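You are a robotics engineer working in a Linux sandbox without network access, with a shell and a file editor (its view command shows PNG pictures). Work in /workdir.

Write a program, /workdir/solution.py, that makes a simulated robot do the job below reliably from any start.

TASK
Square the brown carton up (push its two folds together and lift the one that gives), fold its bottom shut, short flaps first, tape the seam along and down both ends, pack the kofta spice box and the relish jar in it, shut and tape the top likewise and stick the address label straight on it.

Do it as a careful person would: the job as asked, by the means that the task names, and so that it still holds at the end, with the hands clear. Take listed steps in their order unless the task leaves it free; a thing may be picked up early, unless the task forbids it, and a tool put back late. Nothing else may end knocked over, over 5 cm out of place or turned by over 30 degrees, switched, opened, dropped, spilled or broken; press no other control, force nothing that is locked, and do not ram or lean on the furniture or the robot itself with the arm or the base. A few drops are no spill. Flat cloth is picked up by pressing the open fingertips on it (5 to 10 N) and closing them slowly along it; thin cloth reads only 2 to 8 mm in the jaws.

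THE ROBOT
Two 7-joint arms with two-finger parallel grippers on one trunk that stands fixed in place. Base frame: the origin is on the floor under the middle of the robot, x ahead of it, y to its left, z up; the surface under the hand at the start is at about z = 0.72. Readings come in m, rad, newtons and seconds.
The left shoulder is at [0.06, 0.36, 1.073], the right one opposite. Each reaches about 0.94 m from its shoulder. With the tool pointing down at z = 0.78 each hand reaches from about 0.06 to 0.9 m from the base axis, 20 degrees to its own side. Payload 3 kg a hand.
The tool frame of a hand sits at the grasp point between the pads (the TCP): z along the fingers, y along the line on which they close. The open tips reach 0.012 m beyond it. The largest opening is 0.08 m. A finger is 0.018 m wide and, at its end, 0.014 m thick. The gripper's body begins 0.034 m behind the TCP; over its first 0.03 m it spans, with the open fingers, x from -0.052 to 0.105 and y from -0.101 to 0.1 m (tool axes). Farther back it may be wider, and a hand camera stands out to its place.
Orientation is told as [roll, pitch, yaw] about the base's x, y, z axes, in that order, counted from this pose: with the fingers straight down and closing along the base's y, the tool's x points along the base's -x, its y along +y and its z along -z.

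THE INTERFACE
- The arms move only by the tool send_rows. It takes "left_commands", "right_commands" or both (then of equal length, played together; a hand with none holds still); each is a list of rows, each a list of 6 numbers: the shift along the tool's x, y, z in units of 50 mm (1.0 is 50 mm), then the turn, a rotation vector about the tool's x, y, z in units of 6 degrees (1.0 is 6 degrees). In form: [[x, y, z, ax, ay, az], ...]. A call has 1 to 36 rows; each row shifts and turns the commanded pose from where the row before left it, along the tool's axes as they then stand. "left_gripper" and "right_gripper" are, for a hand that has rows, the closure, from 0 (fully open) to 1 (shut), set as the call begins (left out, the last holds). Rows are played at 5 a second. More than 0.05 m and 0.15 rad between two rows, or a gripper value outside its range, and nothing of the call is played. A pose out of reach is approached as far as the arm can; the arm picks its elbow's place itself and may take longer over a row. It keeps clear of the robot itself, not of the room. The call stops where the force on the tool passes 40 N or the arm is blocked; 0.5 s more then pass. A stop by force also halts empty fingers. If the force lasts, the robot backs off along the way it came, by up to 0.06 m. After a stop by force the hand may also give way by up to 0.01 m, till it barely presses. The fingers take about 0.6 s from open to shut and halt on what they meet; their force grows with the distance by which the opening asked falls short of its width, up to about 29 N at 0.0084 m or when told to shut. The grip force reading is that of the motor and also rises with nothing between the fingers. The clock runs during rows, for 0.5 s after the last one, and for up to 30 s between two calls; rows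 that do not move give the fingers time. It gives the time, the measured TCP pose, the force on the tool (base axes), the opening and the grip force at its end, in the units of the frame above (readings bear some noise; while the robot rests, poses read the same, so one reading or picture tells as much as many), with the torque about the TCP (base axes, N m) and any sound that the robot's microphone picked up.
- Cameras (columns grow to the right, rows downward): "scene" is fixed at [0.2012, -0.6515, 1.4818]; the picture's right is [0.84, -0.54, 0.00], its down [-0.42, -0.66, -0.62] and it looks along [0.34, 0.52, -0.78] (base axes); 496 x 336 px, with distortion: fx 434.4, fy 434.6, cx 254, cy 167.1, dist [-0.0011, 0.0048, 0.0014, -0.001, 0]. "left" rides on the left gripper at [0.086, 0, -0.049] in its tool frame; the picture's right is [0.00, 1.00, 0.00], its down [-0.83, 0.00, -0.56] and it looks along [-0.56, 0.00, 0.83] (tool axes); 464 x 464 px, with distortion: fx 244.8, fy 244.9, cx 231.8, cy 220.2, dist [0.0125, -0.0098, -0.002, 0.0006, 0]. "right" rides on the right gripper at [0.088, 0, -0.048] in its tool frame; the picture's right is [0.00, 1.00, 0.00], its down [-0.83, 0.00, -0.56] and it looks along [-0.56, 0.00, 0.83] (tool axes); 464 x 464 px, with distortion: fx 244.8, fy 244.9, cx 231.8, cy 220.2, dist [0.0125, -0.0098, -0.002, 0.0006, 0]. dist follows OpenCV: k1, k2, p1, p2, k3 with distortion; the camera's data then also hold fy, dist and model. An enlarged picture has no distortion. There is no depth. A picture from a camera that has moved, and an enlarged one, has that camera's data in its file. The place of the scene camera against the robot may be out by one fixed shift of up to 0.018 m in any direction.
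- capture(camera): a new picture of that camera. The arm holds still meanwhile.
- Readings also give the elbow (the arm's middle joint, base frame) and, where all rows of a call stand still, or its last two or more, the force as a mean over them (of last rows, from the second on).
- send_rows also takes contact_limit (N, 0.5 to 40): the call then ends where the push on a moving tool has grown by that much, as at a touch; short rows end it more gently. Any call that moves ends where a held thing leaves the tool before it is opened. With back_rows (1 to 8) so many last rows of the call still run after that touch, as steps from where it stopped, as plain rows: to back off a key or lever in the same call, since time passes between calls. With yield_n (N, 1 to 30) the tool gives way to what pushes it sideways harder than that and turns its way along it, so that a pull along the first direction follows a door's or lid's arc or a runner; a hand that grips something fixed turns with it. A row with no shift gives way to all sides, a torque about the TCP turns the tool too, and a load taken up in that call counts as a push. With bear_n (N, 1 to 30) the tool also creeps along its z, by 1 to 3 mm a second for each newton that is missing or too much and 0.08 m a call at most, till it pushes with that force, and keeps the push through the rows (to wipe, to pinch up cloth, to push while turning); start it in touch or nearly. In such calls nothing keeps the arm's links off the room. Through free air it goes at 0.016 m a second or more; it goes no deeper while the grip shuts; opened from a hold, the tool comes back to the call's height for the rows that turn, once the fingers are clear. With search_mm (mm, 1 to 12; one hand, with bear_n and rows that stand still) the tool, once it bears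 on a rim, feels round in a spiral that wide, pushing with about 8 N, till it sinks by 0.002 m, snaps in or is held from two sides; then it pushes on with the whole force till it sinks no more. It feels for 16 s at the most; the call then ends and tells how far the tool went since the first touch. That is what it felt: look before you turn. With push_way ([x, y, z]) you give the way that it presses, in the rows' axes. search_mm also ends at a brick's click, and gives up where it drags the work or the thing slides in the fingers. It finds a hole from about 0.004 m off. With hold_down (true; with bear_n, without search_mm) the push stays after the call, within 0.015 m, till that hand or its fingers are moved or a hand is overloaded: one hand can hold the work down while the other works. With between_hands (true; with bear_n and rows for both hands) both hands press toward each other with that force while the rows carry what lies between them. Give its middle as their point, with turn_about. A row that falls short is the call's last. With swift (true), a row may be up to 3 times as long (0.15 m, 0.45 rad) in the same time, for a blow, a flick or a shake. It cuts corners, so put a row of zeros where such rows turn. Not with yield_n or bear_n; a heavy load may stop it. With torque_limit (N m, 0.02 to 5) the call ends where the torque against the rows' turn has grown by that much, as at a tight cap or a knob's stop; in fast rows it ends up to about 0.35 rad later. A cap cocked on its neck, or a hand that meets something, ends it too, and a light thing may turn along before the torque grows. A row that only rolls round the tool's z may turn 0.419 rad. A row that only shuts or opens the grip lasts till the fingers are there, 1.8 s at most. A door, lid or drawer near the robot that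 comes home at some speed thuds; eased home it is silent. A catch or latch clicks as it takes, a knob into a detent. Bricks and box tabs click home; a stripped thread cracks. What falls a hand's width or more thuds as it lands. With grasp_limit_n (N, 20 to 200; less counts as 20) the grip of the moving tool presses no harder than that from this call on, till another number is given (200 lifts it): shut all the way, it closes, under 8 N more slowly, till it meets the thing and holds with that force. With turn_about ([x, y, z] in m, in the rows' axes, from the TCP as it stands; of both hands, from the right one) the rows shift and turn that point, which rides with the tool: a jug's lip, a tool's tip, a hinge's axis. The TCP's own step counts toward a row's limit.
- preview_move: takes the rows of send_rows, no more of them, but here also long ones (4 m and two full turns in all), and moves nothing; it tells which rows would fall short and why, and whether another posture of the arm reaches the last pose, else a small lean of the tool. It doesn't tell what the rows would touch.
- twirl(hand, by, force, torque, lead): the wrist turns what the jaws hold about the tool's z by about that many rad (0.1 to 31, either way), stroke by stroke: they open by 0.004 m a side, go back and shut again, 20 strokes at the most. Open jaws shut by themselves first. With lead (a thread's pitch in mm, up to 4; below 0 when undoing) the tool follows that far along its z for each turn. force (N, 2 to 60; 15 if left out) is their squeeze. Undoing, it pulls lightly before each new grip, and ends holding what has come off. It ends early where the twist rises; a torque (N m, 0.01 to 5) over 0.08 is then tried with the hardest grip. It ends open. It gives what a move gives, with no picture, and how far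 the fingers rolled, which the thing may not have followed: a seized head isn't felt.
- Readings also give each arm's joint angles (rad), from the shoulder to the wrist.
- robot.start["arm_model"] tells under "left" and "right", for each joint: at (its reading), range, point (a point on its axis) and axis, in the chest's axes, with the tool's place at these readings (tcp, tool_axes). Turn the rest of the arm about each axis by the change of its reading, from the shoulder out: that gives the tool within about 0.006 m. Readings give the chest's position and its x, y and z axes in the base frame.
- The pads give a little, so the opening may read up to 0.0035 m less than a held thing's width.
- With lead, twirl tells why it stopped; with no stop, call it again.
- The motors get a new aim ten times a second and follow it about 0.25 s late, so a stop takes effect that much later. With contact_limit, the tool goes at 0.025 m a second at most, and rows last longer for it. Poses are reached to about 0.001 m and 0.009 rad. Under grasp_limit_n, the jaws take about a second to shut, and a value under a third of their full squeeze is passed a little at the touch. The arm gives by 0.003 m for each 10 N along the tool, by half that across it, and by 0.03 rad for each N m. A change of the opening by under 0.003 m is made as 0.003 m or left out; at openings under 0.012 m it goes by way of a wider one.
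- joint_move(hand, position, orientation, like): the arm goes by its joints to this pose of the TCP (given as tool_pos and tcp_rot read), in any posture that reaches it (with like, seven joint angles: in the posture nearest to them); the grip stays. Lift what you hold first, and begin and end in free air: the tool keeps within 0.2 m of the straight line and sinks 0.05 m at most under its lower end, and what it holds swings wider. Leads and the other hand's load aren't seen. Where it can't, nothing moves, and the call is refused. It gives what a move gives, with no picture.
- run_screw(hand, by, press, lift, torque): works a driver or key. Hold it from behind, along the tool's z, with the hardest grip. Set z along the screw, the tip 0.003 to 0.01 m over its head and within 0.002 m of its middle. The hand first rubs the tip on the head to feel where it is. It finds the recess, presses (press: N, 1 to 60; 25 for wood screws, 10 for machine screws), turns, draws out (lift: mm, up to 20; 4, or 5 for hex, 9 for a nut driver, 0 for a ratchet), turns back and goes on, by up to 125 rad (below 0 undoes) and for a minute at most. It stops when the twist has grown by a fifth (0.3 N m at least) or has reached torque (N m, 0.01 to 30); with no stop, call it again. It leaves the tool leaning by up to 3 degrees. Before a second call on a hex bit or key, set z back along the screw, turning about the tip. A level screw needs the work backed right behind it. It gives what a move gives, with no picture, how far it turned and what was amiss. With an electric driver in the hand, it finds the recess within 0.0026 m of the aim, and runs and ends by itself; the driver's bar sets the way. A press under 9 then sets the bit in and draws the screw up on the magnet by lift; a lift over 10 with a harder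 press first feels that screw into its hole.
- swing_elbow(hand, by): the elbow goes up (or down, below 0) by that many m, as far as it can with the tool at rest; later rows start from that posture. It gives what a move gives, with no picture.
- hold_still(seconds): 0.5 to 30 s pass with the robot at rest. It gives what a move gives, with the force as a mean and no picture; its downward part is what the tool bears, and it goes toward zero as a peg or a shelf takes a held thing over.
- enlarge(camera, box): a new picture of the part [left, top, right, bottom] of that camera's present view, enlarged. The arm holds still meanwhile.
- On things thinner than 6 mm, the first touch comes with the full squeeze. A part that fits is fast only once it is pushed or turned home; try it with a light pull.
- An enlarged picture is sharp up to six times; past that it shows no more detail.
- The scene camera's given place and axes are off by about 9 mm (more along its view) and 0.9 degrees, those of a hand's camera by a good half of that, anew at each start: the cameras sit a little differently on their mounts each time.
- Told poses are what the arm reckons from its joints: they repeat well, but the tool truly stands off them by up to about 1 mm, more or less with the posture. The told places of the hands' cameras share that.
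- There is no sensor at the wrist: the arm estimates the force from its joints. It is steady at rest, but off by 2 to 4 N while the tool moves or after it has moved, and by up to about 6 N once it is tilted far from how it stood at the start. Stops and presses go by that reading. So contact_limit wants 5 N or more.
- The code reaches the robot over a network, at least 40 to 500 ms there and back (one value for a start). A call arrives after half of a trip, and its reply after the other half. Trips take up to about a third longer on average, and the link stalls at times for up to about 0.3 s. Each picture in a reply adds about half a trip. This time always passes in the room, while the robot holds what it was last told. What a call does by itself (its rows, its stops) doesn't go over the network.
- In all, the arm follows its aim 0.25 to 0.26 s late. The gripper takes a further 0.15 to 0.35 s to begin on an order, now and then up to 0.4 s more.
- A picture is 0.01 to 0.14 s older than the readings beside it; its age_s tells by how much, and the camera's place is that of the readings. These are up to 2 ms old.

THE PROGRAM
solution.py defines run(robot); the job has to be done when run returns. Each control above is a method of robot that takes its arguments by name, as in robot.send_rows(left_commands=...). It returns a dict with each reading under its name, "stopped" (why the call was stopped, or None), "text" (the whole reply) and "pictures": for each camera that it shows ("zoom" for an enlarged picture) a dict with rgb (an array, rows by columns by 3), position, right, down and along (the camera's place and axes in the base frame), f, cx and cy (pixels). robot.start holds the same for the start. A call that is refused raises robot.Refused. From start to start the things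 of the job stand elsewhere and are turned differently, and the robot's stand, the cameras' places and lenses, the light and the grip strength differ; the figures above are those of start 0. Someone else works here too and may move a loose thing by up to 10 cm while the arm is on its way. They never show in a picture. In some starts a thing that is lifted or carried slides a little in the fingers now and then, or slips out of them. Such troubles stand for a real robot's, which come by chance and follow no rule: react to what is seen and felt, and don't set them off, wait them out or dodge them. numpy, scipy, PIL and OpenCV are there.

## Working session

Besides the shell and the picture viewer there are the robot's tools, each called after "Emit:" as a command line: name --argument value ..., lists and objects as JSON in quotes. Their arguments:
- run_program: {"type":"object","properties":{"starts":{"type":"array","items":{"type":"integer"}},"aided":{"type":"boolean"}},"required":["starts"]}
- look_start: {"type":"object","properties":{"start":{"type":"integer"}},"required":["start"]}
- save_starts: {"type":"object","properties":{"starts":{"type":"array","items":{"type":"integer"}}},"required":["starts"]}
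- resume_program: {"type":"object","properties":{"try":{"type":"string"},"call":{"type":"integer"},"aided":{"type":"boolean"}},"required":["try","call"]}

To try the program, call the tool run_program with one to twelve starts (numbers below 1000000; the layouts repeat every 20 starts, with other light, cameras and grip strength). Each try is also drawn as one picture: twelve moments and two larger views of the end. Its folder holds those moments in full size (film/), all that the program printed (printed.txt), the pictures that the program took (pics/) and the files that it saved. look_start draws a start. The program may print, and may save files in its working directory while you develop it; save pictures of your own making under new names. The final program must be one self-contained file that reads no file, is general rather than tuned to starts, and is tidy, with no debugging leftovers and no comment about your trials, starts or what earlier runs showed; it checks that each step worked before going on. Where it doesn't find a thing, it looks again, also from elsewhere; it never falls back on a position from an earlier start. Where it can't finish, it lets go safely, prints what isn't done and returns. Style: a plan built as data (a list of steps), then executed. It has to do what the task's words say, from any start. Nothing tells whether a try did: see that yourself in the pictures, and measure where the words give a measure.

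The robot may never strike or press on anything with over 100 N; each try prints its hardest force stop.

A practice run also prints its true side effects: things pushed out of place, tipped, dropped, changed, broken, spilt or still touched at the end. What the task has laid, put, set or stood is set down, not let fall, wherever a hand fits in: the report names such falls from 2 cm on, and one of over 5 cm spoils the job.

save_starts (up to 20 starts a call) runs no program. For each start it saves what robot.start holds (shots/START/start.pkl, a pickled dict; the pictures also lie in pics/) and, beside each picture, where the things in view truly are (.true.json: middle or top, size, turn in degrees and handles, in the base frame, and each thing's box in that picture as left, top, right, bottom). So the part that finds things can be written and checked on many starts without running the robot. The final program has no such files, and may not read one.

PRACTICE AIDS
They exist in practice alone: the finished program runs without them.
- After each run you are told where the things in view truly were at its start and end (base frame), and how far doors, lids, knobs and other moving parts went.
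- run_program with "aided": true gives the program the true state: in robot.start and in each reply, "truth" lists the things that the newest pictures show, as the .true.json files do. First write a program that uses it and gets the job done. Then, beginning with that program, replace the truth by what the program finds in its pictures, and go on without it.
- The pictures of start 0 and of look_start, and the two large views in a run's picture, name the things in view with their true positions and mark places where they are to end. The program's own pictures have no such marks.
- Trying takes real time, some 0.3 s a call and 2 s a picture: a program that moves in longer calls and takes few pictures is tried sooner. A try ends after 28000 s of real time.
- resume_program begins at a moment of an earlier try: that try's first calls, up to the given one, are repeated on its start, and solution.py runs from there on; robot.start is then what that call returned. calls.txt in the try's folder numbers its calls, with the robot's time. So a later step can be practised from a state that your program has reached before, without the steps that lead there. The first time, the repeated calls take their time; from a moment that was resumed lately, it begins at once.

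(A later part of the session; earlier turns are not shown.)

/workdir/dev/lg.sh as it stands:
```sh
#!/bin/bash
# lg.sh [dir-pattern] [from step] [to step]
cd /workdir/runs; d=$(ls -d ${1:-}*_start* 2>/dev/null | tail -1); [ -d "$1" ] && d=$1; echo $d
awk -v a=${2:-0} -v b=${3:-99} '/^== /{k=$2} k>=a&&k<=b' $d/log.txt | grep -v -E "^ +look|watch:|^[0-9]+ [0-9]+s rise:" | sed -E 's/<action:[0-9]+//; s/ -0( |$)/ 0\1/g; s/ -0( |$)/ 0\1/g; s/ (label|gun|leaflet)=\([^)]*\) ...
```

```bash
cd /workdir/dev && ls && wc -l src/* && W=200 ./lg.sh 088_start5 8 8 | head -120
```

```text
base.py
build.py
c2.py
coll.py
dry.py
e1.py
e10.py
e11.py
e12.py
e13.py
e14.py
e15.py
e16.py
e17.py
e18.py
e19.py
e2.py
e20.py
e21.py
e22.py
e23.py
e24.py
e25.py
e26.py
e27.py
e28.py
e29.py
e3.py
e30.py
e31.py
e32.py
e33.py
e34.py
e35.py
e36.py
e37.py
e38.py
e39.py
e4.py
e40.py
e41.py
e42.py
e43.py
e44.py
e45.py
e46.py
e5.py
e6.py
e7.py
e8.py
e9.py
ed.py
ext.py
k1.py
k10.py
k11.py
k12.py
k13.py
k14.py
k2.py
k3.py
k4.py
k5.py
k6.py
k7.py
k8.py
k9.py
kin.py
lay.py
lays.py
lg.sh
lib.py
mkx.sh
mont.py
o2.py
ortho.py
sm.py
src
sub.py
t1.py
t2.py
t_flap.py
t_gun.py
t_h.py
t_h2.py
t_h3.py
t_jar.py
t_spots.py
t_spots2.py
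t_tape.py
tail.py
v1.py
v2.py
v3.py
v4.py
v5.py
v6.py
v7.py
x1.py
x_head.py
  196 src/a_geom.py
  239 src/c_view.py
  244 src/d_things.py
  124 src/e_arms.py
  240 src/f_poses.py
  158 src/h_scene.py
  172 src/j_room.py
  122 src/k_erect.py
  150 src/m_close.py
  111 src/p_pack.py
  128 src/y_plan.py
 1884 total
088_start5
== 8 tape the bottom (call 132)
133 311s park:1098 |L 400 249 1079 F 1 0 1 w80.0 e-14 |R 450 -520 1081 F 1 1 0 w80.0 e5 | c 519 -66 846 y-150 t90 w88 b 88 89 42 52 t ? 0 1 2 
134 315s tape_seam:1564 |L 448 -128 1074 F -1 -2 0 w80.0 e21 tw1.0 |R 450 -520 1081 F 2 1 -1 w80.0 e5 | = 
135 318s take:1280<tape_seam:1565 |R 554 -487 886 F 1 1 -1 w56.0 e-1 | = 
   fit confirm:1135<take:1282 [ 0.5884 -0.4663  4.2883] 0.64
137 320s take:1284<tape_seam:1565 |R 555 -487 807 F 2 -1 -2 w56.0 e-1 | = 
   fit confirm:1135<take:1282 [ 0.5873 -0.4656  4.7797] 0.36
139 324s take:1284<tape_seam:1565 |R 554 -487 746 F 1 -1 1 w56.0 e-2 | = 
140 326s take:1288<tape_seam:1565 |R 554 -487 746 F 2 -1 1 w22.0 e-1 | =  inhand -35 17 -3 t0
   handle 200 415 grip 20.5 gun in hand -35.2 17.1 -2.7 tilt 0
143 333s tape_seam:1571 |R 630 -272 954 F -5 -3 -3 w32.9 e9 | =  inhand -103 -32 6 t90
144 336s hold_seam:1540<tape_seam:1572 |L 478 -179 958 F -1 0 1 w80.0 e31 tw0.8 | =  inhand -79 17 5 t90
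145 338s hold_seam:1541<tape_seam:1572 |L 479 -180 911 F 1 0 15 w78.3 e32 j7:0.28 tw0.8 | c 519 -66 846 y-150 t90 w88 b 90 90 90 89 t ? 0 1 2 
146 340s tape_seam:1574 |R 630 -272 1115 F -2 1 -7 w22.0 e10 | c 518 -65 846 y-150 t90 w88 t ? 0 1 2 
   handle 0 375 grip 20.8 gun in hand -79.3 17.4 5.4 tilt 90
!! TROUBLE Trouble('the gun has slid in the fingers') 46
149 348s lay_gun_back:1551<put_back:1821 |R 554 -486 840 F 2 2 -2 w22.0 e-0 | =  inhand -72 17 36 t23
150 350s set_down:1304<lay_gun_back:1552 |R 554 -487 781 F 0 0 -2 w22.0 e-0 | =  inhand -80 17 16 t7
151 352s set_down:1306<lay_gun_back:1552 |R 554 -487 755 F 1 0 -3 w22.0 e-0 | c 519 -66 846 y-150 t90 w88 b 90 90 84 82 t ? 0 1 2  STOP stopped in row 1 (right hand): the force on the tool changed by 
152 354s release:1296<set_down:1307 |R 554 -487 755 F 1 1 -2 w56.0 e-0 | = 
155 361s park:1098<take_stock:1855 |L 400 248 1086 F 0 2 0 w80.0 e-17 |R 451 -520 1079 F 3 0 -2 w56.0 e4 | = 
   drift left 0.5 -1.7 7.1 0.48
159 372s seek:1126<take_stock:1859 |L 399 249 1079 F -1 -1 2 w80.0 e-18 |R 427 -300 1095 F 3 0 -1 w80.0 e-5 | = 
   cpu 6s  carton=(0.554,-0.134,30)[1,-0,0] jar=(0.550,0.149,0)[-1,-1] box=(0.490,0.299,-0)[0,-1,-0] sh 87 fl 55 85 56 79 | c 518 -66 846 y-150 t90 w88 b 89 89 53 52 t ? 0 1 2
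== 8 tape the bottom (call 161)
162 377s park:1098 |L 400 250 1079 F 0 0 2 w80.0 e-18 |R 451 -520 1080 F 3 0 -2 w80.0 e5 | = 
163 379s take_posture:799<park:1101 |L 400 250 1080 F -2 1 0 w80.0 e-0 | = 
164 383s tape_seam:1564 |L 446 -128 1074 F 0 2 0 w80.0 e8 |R 451 -520 1080 F 1 1 0 w80.0 e5 | c 518 -66 846 y-150 t90 w88 b 89 89 53 52 t 0 0 1 2 
165 386s take:1280<tape_seam:1565 |R 598 -483 885 F 3 2 -1 w56.0 e-1 | = 
   fit confirm:1135<take:1282 [ 0.6328 -0.4622  4.944 ] 0.72
167 388s take:1284<tape_seam:1565 |R 599 -484 805 F 3 1 0 w56.0 e-2 | = 
   fit confirm:1135<take:1282 [ 0.6313 -0.4613  5.5739] 0.37
169 392s take:1284<tape_seam:1565 |R 598 -483 746 F 3 0 0 w56.0 e-2 | = 
170 394s take:1288<tape_seam:1565 |R 598 -483 746 F 3 0 3 w22.0 e-2 | =  inhand -37 16 -4 t0
   handle 204 420 grip 20.7 gun in hand -37.0 16.5 -3.7 tilt 0
173 401s tape_seam:1571 |R 630 -272 951 F 0 2 -8 w22.0 e10 | = 
174 404s hold_seam:1540<tape_seam:1572 |L 476 -180 958 F -2 2 2 w80.0 e14 | = 
175 406s hold_seam:1541<tape_seam:1572 |L 477 -181 911 F -1 2 15 w78.5 e15 | c 518 -66 846 y-150 t90 w88 t 0 0 1 2 
176 408s tape_seam:1574 |R 630 -272 1114 F 0 0 -7 w22.0 e10 | = 
   drift right 0.4 0.1 -2.1 0.40
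   handle 227 418 grip 21.2 gun in hand -36.5 17.3 -1.9 tilt 92
179 412s tape_seam:1574 |R 686 -52 1114 F -1 1 -7 w22.0 e15 | c 518 -65 846 y-150 t90 w88 t 0 0 2 1 
   drift right -0.3 1.2 -1.9 0.41
   handle 228 419 grip 21.2 gun in hand -36.7 17.4 -3.2 tilt 92
182 413s tape_seam:1577 |R 686 -52 1114 F 0 1 -8 w22.0 e15 | c 518 -65 846 y-150 t90 w87 t 0 0 2 1 
183 415s roll:1562<tape_seam:1579 |R 684 -56 1017 F -1 2 -7 w22.0 e15 | c 518 -66 846 y-150 t90 w87 t 0 0 1 1 
184 421s roll:1562<tape_seam:1580 |R 636 -84 1072 F 4 3 -8 w23.0 e11 | c 517 -66 847 y-150 t90 w87 t 0 0 1 2 heard: rip, rip inhand -37 19 -2 t91
185 425s roll:1562<tape_seam:1581 |R 656 -72 1097 F -2 0 -8 w22.0 e12 | c 518 -66 846 y-150 t90 w87 t 0 0 1 1 
186 428s roll:1562<tape_seam:1582 |R 638 -81 1092 F 0 2 4 w22.0 e11 | c 518 -65 846 y-150 t90 w87 t 0 0 2 1 heard: rip
187 429s tape_seam:1583 |L 476 -179 984 F 0 0 0 w80.0 e14 | = 
188 433s tape_seam:1584 |L 422 91 1067 F -1 0 -1 w80.0 e-8 | = 
189 439s roll:1562<tape_seam:1585 |R 538 -142 1066 F 1 0 -1 w22.0 e7 | c 518 -66 846 y-150 t90 w87 t 0 0 1 2 heard: rip
190 444s roll:1562<tape_seam:1586 |R 386 -230 1052 F 0 3 -2 w22.2 e2 | = heard: rip, rip, rip, rip
191 449s hold_seam:1540<tape_seam:1587 |L 597 -109 958 F 0 3 0 w80.0 e18 | = 
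192 452s hold_seam:1541<tape_seam:1587 |L 598 -110 911 F -3 2 13 w80.0 e20 | c 519 -67 846 y-150 t90 w87 t 0 0 0 3 
193 456s roll:1562<tape_seam:1588 |R 341 -257 1030 F 0 1 -8 w22.0 e1 | = heard: rip
194 460s roll:1562<tape_seam:1589 |R 345 -255 965 F -4 -1 -5 w23.9 e2 | = heard: rip inhand -40 13 -3 t90
195 463s roll:1562<tape_seam:1591 |R 384 -231 1008 F -5 -2 -4 w23.8 e2 | = 
196 464s roll:1562<tape_seam:1592 |R 351 -252 997 F -2 0 -8 w23.2 e2 | = 
197 467s roll:1562<tape_seam:1594 |R 351 -251 1105 F -1 0 -9 w23.2 e-0 | = 
198 468s tape_seam:1595 |L 598 -108 1022 F 1 2 -1 w80.0 e18 | c 518 -66 846 y-150 t90 w87 t 0 0 1 2 
199 476s lay_gun_back:1551<tape_seam:1596 |R 553 -489 752 F 1 0 -3 w22.0 e-4 | = heard: snap inhand -40 17 -1 t2
200 477s set_down:1306<lay_gun_back:1552 |R 554 -489 747 F 2 1 -2 w22.0 e-4 | = 
201 479s release:1296<set_down:1307 |R 553 -489 747 F 3 1 -1 w56.0 e-4 | = 
   drift right 0.1 -0.2 1.9 0.62
   tape_shows True
   cpu 2s  carton=(0.555,-0.134,31)[1,-1,1] jar=(0.550,0.149,0)[-1,-1] box=(0.490,0.299,-0)[0,-1,-0] sh 88 fl 93 91 89 90 | c 518 -66 846 y-150 t90 w87 t 0 0 1 2
```

```bash
cd /workdir/dev && cat src/y_plan.py src/e_arms.py
```

```text
# ---------------------------------------------------------------- the plan

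class Step(NamedTuple):
    name: str
    action: Callable
    done: Callable          # tells from the latest pictures whether the step has worked
    back: int = 0           # how many earlier steps are checked again before another try
    tries: int = 3


def seen(what):
    return lambda job: what in job.seen_done


def at_spot(job, spot, shift, twist):
    return job.carton.distance(job.spots[spot]) < shift and abs(job.carton.yaw - job.spots[spot].yaw) < twist


def folded(flaps, least=-90, most=135):
    return lambda job: all(least < job.flaps[which] < most for which in flaps)


LONG, SHORT = (RIGHT_SIDE, LEFT_SIDE), (FAR_END, NEAR_END)

PLAN = [
    Step("look over the table", survey, seen("survey")),
    Step("make room", clear_room, room_is_clear, tries=6),
    Step("lay the flat carton clear", slide_flat, lambda job: job.shear > 6 or at_spot(job, "square", 0.008, 4), 1, 5),
    Step("square the carton up", square_up, lambda job: job.shear > 60, 2, 4),
    Step("stand it bottom up", stand_up, lambda job: job.rim, 1),
    Step("fold the bottom's short flaps", fold_short_flaps_together, folded(SHORT, 50)),
    Step("turn it for taping", turn_to_work, lambda job: at_spot(job, "work", 0.015, 6) or folded(LONG, 20)(job)),
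    Step("fold the bottom's long flaps", fold_long_flaps, folded(LONG, 25), 1),
    Step("tape the bottom", tape_seam, seen(RIM_INVERTED), tries=4),
    Step("turn it upright", turn_over, lambda job: job.rim == RIM_UPRIGHT),
    Step("spread the top open", splay_long_flaps, folded(LONG, most=-42)),
    Step("pack the spice box", partial(pack, name="box", side=1), seen("box"), tries=5),
    Step("pack the relish jar", partial(pack, name="jar", side=-1), seen("jar"), tries=5),
    Step("fold the top's far short flap", partial(fold_short_flap, hand="right", which=FAR_END), folded([FAR_END], 50)),
    Step("fold the top's near short flap", partial(fold_short_flap, hand="left", which=NEAR_END), folded([NEAR_END], 50)),
    Step("raise the top's long flaps", raise_long_flaps, folded(LONG, -25)),
    Step("fold the top's long flaps", fold_long_flaps, folded(LONG, 25), 1),
    Step("tape the top", tape_seam, seen(RIM_UPRIGHT), tries=4),
    Step("make room for labelling", push_ahead, lambda job: elbow_room(job.carton) > 0.23),
    Step("peel the label off", peel_label, lambda job: job.label_in_hand, tries=4),
    Step("lay the label on the lid", lay_label, lambda job: not job.label_in_hand, tries=2),
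    Step("press the label on", press_label, seen("label"), tries=2),
]


def put_back(job):
    """Sets down what is still held, where it was to go."""
    arms, (name, hand, rest) = job.arms, job.held
    if arms.width(hand) < 0.0012:
        release(job)
    elif name == "gun" and np.linalg.norm(arms.aim[hand].p - rest.p) > 0.02:
        lay_gun_back(job, spare=0.09)
    else:
        if arms.aim[hand].p[2] > rest.p[2] + 0.05:
            arms.rise(hand, height=0.98)
            arms.fly(hand, rest.at_height(0.98), step=0.035, spin=6)
        set_down(job, rest)


def let_go(job):
    """Empties the hands, at worst right where they are, and takes them up."""
    arms = job.arms
    for _ in range(3):
        with suppress(Trouble):
            if job.held:
                put_back(job)
    if job.held:
        _, hand, rest = job.held
        with suppress(Trouble):
            arms.go(hand, arms.aim[hand].at_height(rest.p[2]), contact_limit=8)
        release(job)
    for hand in HANDS:
        with suppress(Trouble):
            arms.rise(hand)
    for hand in HANDS:
        with suppress(Trouble):
            if arms.aim[hand].p[2] < 1.0:                 # it couldn't go straight up
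                arms.go(hand, arms.aim[hand].moved(heading(yaw_of(PARK[hand].p - arms.aim[hand].p)) * 0.05))
                arms.rise(hand)


def take_stock(job):
    """Lets go, and looks where the carton is now, and whatever else has been in the hands."""
    let_go(job)
    if "survey" in job.seen_done:
        job.park()
        job.find_carton()
        for name in set(job.places) - set(job.shapes) - job.seen_done:
            if job.inside is None or name == "gun" or not now_inside(job, name):
                job.seek(name)


def perform(job, step):
    try:
        if max(map(job.arms.twist, HANDS)) > 25:
            job.park()
        step.action(job)
    except Trouble as trouble:
        print(f"Trouble on trying to {step.name}: {trouble}")
        try:
            take_stock(job)
        except Trouble:
            take_stock(job)


def run(robot):
    job, number, tried = Job(robot), 0, Counter()
    try:
        while number < len(PLAN):
            step = PLAN[number]
            if step.done(job):
                number += 1
                continue
            tried[number] += 1
            require(tried[number] <= step.tries, "it doesn't work")
            perform(job, step)
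            if not step.done(job):
                number -= step.back
        print("The carton is packed, taped and labelled.")
    except Trouble as trouble:
        let_go(job)
        print(f"Stopped, as {trouble}. Not done:", "; ".join(step.name for step in PLAN[number:]))

# ---------------------------------------------------------------- the arms

CAMERA = Pose(vec(0.087, 0, -0.0485), turn(Y, -34.26) @ turn(Z, 90))      # in tool axes


def viewpoint(eye, target, yaw):
    """The hand pose that puts its camera at the eye, looking at the target."""
    along = unit(target - eye)
    right = unit(heading(yaw + 90) - along * (heading(yaw + 90) @ along))
    R = np.column_stack([right, np.cross(along, right), along]) @ CAMERA.R.T
    return Pose(eye - R @ CAMERA.p, R)


def twist_and_lean(hand, pose):
    """A pose's yaw, counted within the wrist's range, and the lean that comes on top of it."""
    axis = np.cross(-Z, pose.R[:, 2])
    lean = axis * np.arctan2(np.linalg.norm(axis), -pose.R[2, 2]) / max(np.linalg.norm(axis), 1e-9)
    middle = yaw_of(pose.p - SHOULDER[hand]) + (45 if hand == "right" else -45)
    yaw = middle + wrap(yaw_of(-Rotation.from_rotvec(-lean).apply(pose.R[:, 0])) - middle)
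    return yaw, turn(Z, -yaw) @ lean


def glide(hand, start, end, count=8):
    """Poses from start to end that turn the wrist the way round that it can go."""
    (yaw0, lean0), (yaw1, lean1) = twist_and_lean(hand, start), twist_and_lean(hand, end)
    return [Pose(start.p + (end.p - start.p) * t, turn(Z, yaw0 + (yaw1 - yaw0) * t)
                 @ Rotation.from_rotvec(lean0 + (lean1 - lean0) * t).as_matrix() @ FINGERS_DOWN)
            for t in np.arange(1, count + 1) / count]


class Arms:
    """Sends the hands along poses and keeps their latest readings."""

    def __init__(self, robot):
        self.robot, self.reply, self.heard = robot, robot.start, ""
        self.aim = {hand: self.pose(hand) for hand in HANDS}

    def pose(self, hand):
        R = Rotation.from_euler("xyz", self.reply[hand + "_tcp_rot"]).as_matrix() @ FINGERS_DOWN
        return Pose(vec(*self.reply[hand + "_tool_pos"]), R)

    def force(self, hand):
        return vec(*self.reply[hand + "_wrist_force"])

    def width(self, hand):
        return self.reply[hand + "_width"]

    def order(self, control, **arguments):
        try:
            self.reply = getattr(self.robot, control)(**arguments)
        except self.robot.Refused as refusal:
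            self.aim = {hand: self.pose(hand) for hand in HANDS}
            raise Trouble(str(refusal)) from None

    def rows_for(self, paths, step, spin):
        rows = {hand: [] for hand in paths}
        for ends in zip(*paths.values()):
            legs = [(end.p - self.aim[hand].p, Rotation.from_matrix(self.aim[hand].R.T @ end.R).as_rotvec(degrees=True))
                    for hand, end in zip(paths, ends)]
            count = int(max(max(np.linalg.norm(shift) / step, np.linalg.norm(twist) / spin) for shift, twist in legs)) + 1
            for hand, end, (shift, twist) in zip(paths, ends, legs):
                for k in range(count):
                    R = self.aim[hand].R @ Rotation.from_rotvec(twist * k / count, degrees=True).as_matrix()
                    rows[hand].append(np.concatenate([R.T @ shift / 0.05, twist / 6]) / count)
                self.aim[hand] = end
        return rows

    def follow(self, paths, grips, step=0.048, spin=8.4, rest=0, **options):
        """Plays the hands' paths together. True if a touch that was asked for ended them."""
        rows = {hand: np.array(own + [np.zeros(6)] * rest) for hand, own in self.rows_for(paths, step, spin).items()}
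        options.update({hand + "_gripper": grip for hand, grip in zip(paths, grips) if grip is not None})
        for first in range(0, max(map(len, rows.values())), 36):
            self.order("send_rows", **{hand + "_commands": own[first:first + 36].tolist() for hand, own in rows.items()}, **options)
            lines = self.reply["text"].splitlines()
            self.heard += " ".join(line for line in lines if line.startswith("heard"))
            fault = self.reply["stopped"] or next((line for line in lines if "out of reach" in line), None)
            if fault:
                self.aim.update({hand: self.pose(hand) for hand in paths})
                if "as much as was asked" in fault:
                    return True
                raise Trouble(fault)
        return False

    def go(self, hand, *poses, grip=None, **options):
        return self.follow({hand: poses or [self.aim[hand]]}, [grip], **options)

    def go_both(self, *pairs, grips=(None, None), **options):
        """Each pair is a pose for the left hand and one for the right; None keeps a hand where it is."""
        paths = {hand: [self.aim[hand]] for hand in HANDS}
        for pair in pairs:
            for hand, pose in zip(HANDS, pair):
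                paths[hand].append(paths[hand][-1] if pose is None else pose)
        return self.follow({hand: path[1:] for hand, path in paths.items()}, grips, **options)

    def fly(self, hand, pose, *then, **options):
        return self.go(hand, *glide(hand, self.aim[hand], pose), *then, **options)

    def fly_both(self, pair, *then, **options):
        glides = [glide(hand, self.aim[hand], pose) for hand, pose in zip(HANDS, pair)]
        return self.go_both(*zip(*glides), *then, **options)

    def rise(self, *hands, height=1.03, **options):
        """Takes the hands (or both) straight up to the height, if they are under it."""
        low = [hand for hand in hands or HANDS if self.aim[hand].p[2] < height - 0.001]
        if low:
            self.follow({hand: [self.aim[hand].at_height(height)] for hand in low}, (), **options)

    def settle(self, hand):
        """Rows are steps from the robot's own aim; with the hand at rest in free air, this one is brought in line with it."""
        if np.linalg.norm(self.pose(hand).p - self.aim[hand].p) > 0.0018:
            self.aim[hand] = Pose(self.pose(hand).p, self.aim[hand].R)

    def twist(self, hand):
        """How far the upper arm is twisted, which happens bit by bit as the hand travels."""
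        return abs(np.degrees(self.reply[hand + "_joint angles"][2]))

    def take_posture(self, hand, pose, joints):
        angles = Rotation.from_matrix(pose.R @ FINGERS_DOWN).as_euler("xyz")
        self.order("joint_move", hand=hand, position=pose.p.tolist(), orientation=angles.tolist(), like=joints)
        self.aim[hand] = self.pose(hand)

    def picture(self, hand):
        return self.robot.capture(camera=hand)["pictures"][hand]
```

```bash
cd /workdir/dev && cat src/m_close.py src/h_scene.py
```

```text
# ---------------------------------------------------------------- steps: flaps and tape

def fold_by_edge(job, hand, flap):
    """Takes a long flap by its edge and folds it flat; the push is mostly downward, so the carton stays put."""
    arms, start = job.arms, min(flap.angle, 55)

    def on_edge(angle, push=0.0015):
        return flap.on_edge(angle, hand_axes(flap.out, lean=np.interp(angle, (-20, 0, 60), (33, 25, 35))), push)

    arms.fly(hand, on_edge(start, -0.008).raised(0.05), on_edge(start, -0.008), grip=1, step=0.03, rest=1)
    arms.go(hand, on_edge(start), step=0.005, rest=2)
    arms.go(hand, *map(on_edge, np.arange(start + 3, 60, 3)), step=0.005)
    arms.go(hand, *[flap.on_face(angle, radius, hand_axes(flap.out, lean=38))
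                    for angle, radius in ((65, 0.062), (75, 0.05), (85, 0.045), (92, 0.042))], step=0.006, rest=2)


def fold_long_flaps(job):
    """The left hand holds the short flaps down while the right folds one long flap; then it folds the other."""
    arms, carton = job.arms, job.carton
    left, right = job.flap(LEFT_SIDE), job.flap(RIGHT_SIDE)
    holding = tip_at(carton.at(0, 0.03, job.rim - 0.008), hand_axes(carton.across, lean=12))
    arms.fly_both([holding.raised(0.14), Pose(right.hinge + right.out * 0.08 + Z * 0.17, hand_axes(right.out, lean=25))], grips=(0, 1))
    if left.angle < 25:
        arms.go("left", holding.raised(0.06), step=0.03)
        arms.go("left", holding, step=0.006, rest=2)
        fold_by_edge(job, "right", right)
        arms.go("left", holding.raised(0.04), holding.raised(0.13), step=0.02)
        fold_by_edge(job, "left", left)
    else:
        fold_by_edge(job, "left", left)
        fold_by_edge(job, "right", right)
    arms.go_both([arms.aim[hand].moved(Z * 0.09 + flap.out * 0.02) for hand, flap in zip(HANDS, (left, right))], step=0.015)
    job.measure_standing((45, 85, 45, 85))


def hold_seam(job, along):
    """The left fingers, one on each long flap, press them flat."""
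    pose = astride_seam(job.carton, job.rim, along)
    job.arms.fly("left", pose.moved(Z * 0.11 + job.carton.across * 0.03), pose.raised(0.055), grip=0)
    job.arms.go("left", pose, step=0.006, rest=1)


def lay_gun_back(job, spare=0.0):
    """Takes the gun off the carton sideways and carries it back, low over the table but for the height to spare."""
    arms, (_, _, rest) = job.arms, job.held
    start, carton = arms.aim["right"].raised(spare), job.carton
    along, across, _ = (start.p - carton.at()) @ carton.axes
    way_out = max(0, 0.15 + across)
    beside = start.moved(-carton.across * way_out - carton.along * np.clip(along, 0, way_out))
    arms.go("right", start, beside, *[pose.raised(spare) for pose in skimming(beside, rest)], step=0.035, spin=6)
    set_down(job, rest)


def tape_seam(job):
    """Runs the gun up the far end, along the seam and down the near end, cuts the tape and lays the gun back."""
    arms, carton = job.arms, job.carton
    aside = Pose(carton.at(0, 0.26, job.rim + 0.17), hand_axes(carton.across))
    wall, top = END + ROLLER_RADIUS, CARD / 2 + ROLLER_RADIUS

    def roll(*ways, **options):
        arms.go("right", *[gun_on(carton, job.rim, *way) for way in ways], **options)

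    arms.fly_both([astride_seam(carton, job.rim, -0.09).moved(Z * 0.17 + carton.across * 0.06), PARK["right"]], grips=(0, None))
    grasp = take(job, "gun", "right", moving_grasps)
    job.gun_home = job.gun_home or job.places["gun"]
    job.held = ("gun", "right", moving_grasps("gun", job.gun_home)[0])
    handle = handle_in(job.look("right"))
    above = gun_on(carton, job.rim, wall + 0.015, 0.04, 84)
    beside = above.moved(-(carton.across + carton.along) * 0.16)
    arms.go("right", grasp.raised(0.003), *skimming(grasp, beside), step=0.035, spin=6)
    hold_seam(job, -0.09)
    for pose in (beside, above):
        arms.go("right", pose, step=0.035, rest=1)
        require((np.abs(handle_in(job.look("right")) - handle) < (45, 7)).all(), "the gun has slid in the fingers")
    with suppress(Trouble):
        arms.order("swing_elbow", hand="right", by=0.1)

    roll((wall + 0.012, -0.06, 84), step=0.02)
    roll((wall - 0.009, -0.06, 84), (wall - 0.011, -0.04, 78), (wall - 0.013, -0.02, 74), (wall - 0.014, -0.005, 74), step=0.004, rest=1)
    roll((wall + 0.004, 0, 76), (wall, 0.021, 82), (0.102, 0.021, 85), step=0.005)
    roll((0.102, top - 0.002, 85), (0.082, top - 0.003, 85), step=0.003, rest=1)
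    arms.go("left", arms.aim["left"].raised(0.08))
    arms.fly("left", aside)
    roll((0.078, top - 0.004, 60), (0.07, top - 0.005, 50), step=0.005, spin=4)
    roll((0, top - 0.005, 50), (-0.085, top - 0.005, 42), step=0.008)
    hold_seam(job, 0.05)
    roll((-0.11, top - 0.004, 40), (-0.124, top - 0.003, 40), (-0.132, 0.003, 40), (-0.132, -0.008, 40), step=0.004)
    roll((0.006 - wall, -0.006, 38), (0.011 - wall, -0.03, 35), (0.016 - wall, -0.058, 33), step=0.005)
    arms.heard = ""
    roll((0.008 - wall, -0.058, 46), (0.001 - wall, -0.058, 57), spin=3, rest=2)
    roll((-wall - 0.02, -0.058, 50), step=0.015)
    if "snap" not in arms.heard:
        roll((-wall - 0.02, 0.05, 50), step=0.015)
    arms.go("left", arms.aim["left"].raised(0.12), step=0.03)
    lay_gun_back(job)
    job.note("gun", job.gun_home)
    job.gun_home = None
    views = job.watch(carton.at(z=job.rim), (carton.yaw + 28, carton.yaw - 140))
    job.measure_standing(SHUT, views=views)
    require(tape_shows(views, job.carton, job.rim), "the tape doesn't lie as it should")
    job.seen_done.add(job.rim)


def splay_long_flaps(job):
    """Bends the long flaps outward, to make way for the hand that packs."""
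    arms = job.arms
    flaps = job.flap(LEFT_SIDE), job.flap(RIGHT_SIDE)

    def inside(angle, gap=0.0):
        return [flap.on_face(angle, 0.062, hand_axes(flap.out, lean=15), -1, gap) for flap in flaps]

    start = max(flap.angle for flap in flaps)
    arms.fly_both([pose.raised(0.06) for pose in inside(start, 0.012)], grips=(1, 1), rest=2)
    arms.go_both(inside(start, 0.012), step=0.03)
    arms.go_both(*map(inside, np.linspace(start, -100, 11)), step=0.008, rest=1)
    arms.go_both(*map(inside, (-80, -60, -40)), step=0.025)
    job.inside = interior(job.measure_standing((-50, 0, -50, 0)), job.carton)


def fold_short_flap(job, hand, which):
    """One hand folds a short top flap in, past level, so that it springs back no farther than half way."""
    arms, flap = job.arms, job.flap(which)
    camera_way, start = job.carton.across * (1 if hand == "left" else -1), flap.angle

    def folding(angle, push=0.0015):
        R = turn(np.cross(Z, camera_way), -8) @ hand_axes(camera_way, flap.out, np.clip(90 - angle, 0, 25))
        return flap.on_edge(angle, R, push) if angle < 66 else flap.on_face(angle, np.interp(angle, (105, 120), (0.062, 0.052)), R)

    arms.fly_both([folding(start, -0.008).raised(0.07) if each == hand else PARK[each] for each in HANDS], grips=(1, 1))
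    arms.go(hand, folding(start, -0.008), step=0.03, rest=1)
    arms.go(hand, folding(start), step=0.005, rest=2)
    arms.go(hand, *map(folding, np.linspace(start, 120, 40)), step=0.006, rest=2)
    arms.go(hand, *map(folding, (100, 80)), folding(50, -0.01), folding(50, -0.01).raised(0.08), step=0.02)
    job.measure_standing(np.where(np.arange(4) == which, 62, job.flaps))


def raise_long_flaps(job):
    """Both hands stand the splayed long flaps up again."""
    arms = job.arms
    flaps = job.flap(LEFT_SIDE), job.flap(RIGHT_SIDE)

    def outside(angle, gap=0.0):
        return [flap.beside_edge(angle, gap) for flap in flaps]

    start = min(flap.angle for flap in flaps)
    arms.fly_both([pose.raised(0.1) for pose in outside(start, 0.016)], outside(start, 0.016), grips=(1, 1))
    arms.go_both(*map(outside, np.linspace(start, 5, 12)), step=0.007, rest=2)
    arms.go_both(outside(-20), outside(-40), step=0.02)
    job.measure_standing((-16, 62, -16, 62))

# ---------------------------------------------------------------- what is where

KEEPER = {"carton": "right", "gun": "right", "leaflet": "right", "label": "left", "jar": "left", "box": "left"}
PARK = {"left": Pose(vec(0.40, 0.25, 1.08), hand_axes(heading(135))),
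        "right": Pose(vec(0.45, -0.52, 1.08), hand_axes(heading(-135)))}
PARK_JOINTS = {"left": [0.31, -0.61, 0.0, 2.63, 0.0, 1.12, -0.47], "right": [-0.39, -0.39, 0.0, 2.45, 0.0, 1.08, -1.18]}
ASIDE = {"left": Pose(vec(0.3, 0.68, 1.1), hand_axes(-X)),                   # while the other hand works on its side
         "right": Pose(vec(0.16, -0.76, 1.08), hand_axes(heading(-170)))}


class Job:
    """The arms, and what their cameras have shown so far."""

    def __init__(self, robot):
        self.arms = Arms(robot)
        self.mounts = {hand: np.zeros(6) for hand in HANDS}
        self.greys = dict.fromkeys(HANDS)
        self.table = None
        self.places, self.shapes = {}, {}          # of the things on the table
        self.spots = {}                            # where the carton is to be squared, stood up and worked on
        self.needed = None                         # points of the room that this takes
        self.rim = None                            # height of the carton's upper hinges, once it stands
        self.shear, self.flaps = 2.0, OPEN         # the angle between its walls, and those of its upper flaps
        self.inside = None                         # how it looked inside when the last thing had been packed
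        self.seen_done = set()                     # the things found, the seams taped, the things packed, the label stuck
        self.gun_home = None                       # where the gun belongs, until it has been laid back there
        self.barred = []                           # grasps on the way to which the hand has met something
        self.label_in_hand = False
        self.held = None                           # what is held, by which hand, and a pose to set it down in

    @property
    def carton(self):
        return self.places["carton"]

    def flap(self, which):
        return Flap.of(self.carton, self.rim, which, self.flaps[which])

    def note(self, name, place, shape=None):
        self.places[name], self.shapes[name] = place, shape or blocks_of(name, place)

    def blocks_besides(self, *names):
        return [block for name, shape in self.shapes.items() if name not in names for block in shape]

    def table_margin(self, points):
        """How far the points lie inside the table's front and left edges."""
        return (((points - self.table.at()) @ self.table.axes)[..., :2] * (1, -1)).min()

    def park(self):
        """Takes the hands out of the way and brings the elbows back on top, where they keep clear of each other."""
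        with suppress(Trouble):
            self.arms.rise()
            self.arms.fly_both([PARK[hand] for hand in HANDS])
        for hand in HANDS:
            if self.arms.twist(hand) > 25 or np.linalg.norm(self.arms.aim[hand].p - PARK[hand].p) > 0.02:
                self.arms.take_posture(hand, PARK[hand], PARK_JOINTS[hand])

    def look(self, hand):
        view = View(self.arms.picture(hand), self.mounts[hand], self.greys[hand])
        self.greys[hand] = view.grey
        self.arms.settle(hand)
        for each in HANDS:
            view.hide(hand_blocks(self.arms.pose(each), self.arms.width(each), whole=each != hand))
        return view

    def look_from(self, hand, pose):
        self.arms.fly(hand, pose, rest=1)
        return self.look(hand)

    def seek(self, name, views=(), near=None, roughly=False):
        """Finds a thing in the views; failing that, from one lookout after another."""
        hand = KEEPER[name]
        side = 1 if hand == "left" else -1
        lookouts = [viewpoint(vec(x, y * side - 0.1, 1.17), vec(x + 0.12, y * side - 0.1, TABLE), 0)
                    for x, y in ((0.36, 0.2), (0.58, 0.2), (0.55, 0.42), (0.36, 0.42))]
        others = [face for block in self.blocks_besides(name) for face in block.faces()]
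        place = find(name, views, near, others, roughly) if views else None
        for lookout in lookouts:
            if place is None:
                self.arms.rise()
                self.arms.fly_both([lookout if each == hand else PARK[each] for each in HANDS], rest=1)
                place = find(name, [self.look(hand)], None, others, roughly)
        require(place, f"the {name} is nowhere to be seen")
        self.note(name, place)
        return place

    def confirm(self, name, hand):
        """Places the thing more exactly from close by. If it has been moved, looks for it and gives up the move."""
        before = self.places[name]
        values, found = fit_outline([self.look(hand)], LOOKS[name].outline, before, (0.01, 0.01, 5), (20, 12, 7, 4, 2.5))
        if found < 0.25 or before.distance(Place(*values)) > 0.012:
            self.arms.rise(hand, rest=1)
            self.seek(name, [self.look(hand)], near=before)
            raise Trouble(f"the {name} is not where it was")
        self.note(name, Place(*values))

    def watch(self, target, yaws=(135, -105)):
        """A view of the target from either side."""
        self.arms.rise(height=target[2] + 0.12)
        self.arms.fly_both([Pose(target + heading(yaw) * 0.17 + Z * 0.23, hand_axes(heading(yaw))) for yaw in yaws],
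                           grips=(int(self.label_in_hand), 0), rest=1)
        return [self.look(hand) for hand in HANDS]

    def measure_lying(self, guess, shear):
        """Places the carton that lies on its side, and finds how far it is opened."""
        views = self.watch(guess.at(z=TABLE + 0.17))
        values, found = max((fit_outline(views, LYING, (*guess, start), (0.03, 0.03, 10, 15), (20, 12, 7, 4, 2.5))
                             for start in (shear, 55, 20)), key=lambda fit: fit[1])
        require(found > 0.3, "the carton doesn't lie as expected")
        place, self.shear = Place(*values[:3]), values[3]
        self.note("carton", place, [Block.standing(place, (-0.115, 0.15), (-0.127, 0.127), (0, 0.16))])

    def measure_standing(self, flaps=None, guess=None, views=None):
        """Places the standing carton, and finds the angles of its walls and upper flaps. Returns the views."""
        guess, flaps = guess or self.carton, self.flaps if flaps is None else flaps
        views = views or self.watch(guess.at(z=self.rim))
        values, found = fit_standing(views, self.rim, guess, self.shear, flaps)
        if found < 0.5:
            chart = Chart(guess.x + vec(-0.3, 0.3), guess.y + vec(-0.3, 0.3), 0.005)
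            rough, _ = chart.best_place(chart.mean(views, lambda v: v.card, self.rim - 0.02) ** 2,
                                        lambda p: [quad(p.at(-END, -SIDE), p.along * 2 * END, p.across * 2 * SIDE)],
                                        guess.yaw + np.arange(-40, 41, 8))
            values, found = max((values, found), fit_standing(views, self.rim, rough, self.shear, flaps), key=lambda fit: fit[1])
        require(found > 0.3, "the carton doesn't stand as expected")
        place, self.shear, self.flaps = Place(*values[:3]), values[3], values[4:]
        self.note("carton", place, [standing_block(place, self.rim, -min(self.flaps))])
        return views

    def find_carton(self):
        if self.rim:
            self.measure_standing()
        elif self.shear > 6:
            self.measure_lying(self.carton, self.shear)
        else:
            middle = self.carton.at(0.075)
            middle[0] = min(middle[0], 0.68)
            self.arms.rise()
            self.seek("carton", [self.look_from("right", viewpoint(middle + vec(-0.11, 0, 0.36), middle, 0))], near=self.carton)


def survey(job):
    """Finds all things, and from several views of two of them, how the cameras sit on their mounts."""
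    arms = job.arms
    job.shapes.clear()
    arms.fly_both([viewpoint(vec(0.42, y, 1.2), vec(0.56, y, TABLE), 0) for y in (0.12, -0.4)], grips=(0, 0), rest=1)
    views = {hand: [job.look(hand)] for hand in HANDS}
    carton = job.seek("carton", views["left"] + views["right"], roughly=True)
    label = job.seek("label", views["left"], roughly=True)
    for hand, side, target in (("right", 1, carton.at(0.075)), ("left", -1, (carton.at(-0.1) + label.at()) / 2)):
        target[0] = min(target[0], 0.66)
        for yaw, offset in ((0, vec(-0.12, 0.02, 0.33)), (90, vec(-0.03, -0.11, 0.36)), (160, vec(0.06, -0.05, 0.36))):
            views[hand].append(job.look_from(hand, viewpoint(target + offset * (1, side, 1), target, yaw * side)))
        arms.fly(hand, PARK[hand])
        job.mounts[hand] = fit_mount(views[hand], [(LYING, carton), (LABEL, label)])
    job.table = find_table(views["left"] + views["right"])
    for name in ("carton", "label", "gun", "leaflet", "jar", "box"):
        job.seek(name, views["left"] + views["right"] if name == "leaflet" else views[KEEPER[name]])
    job.seen_done.add("survey")
```

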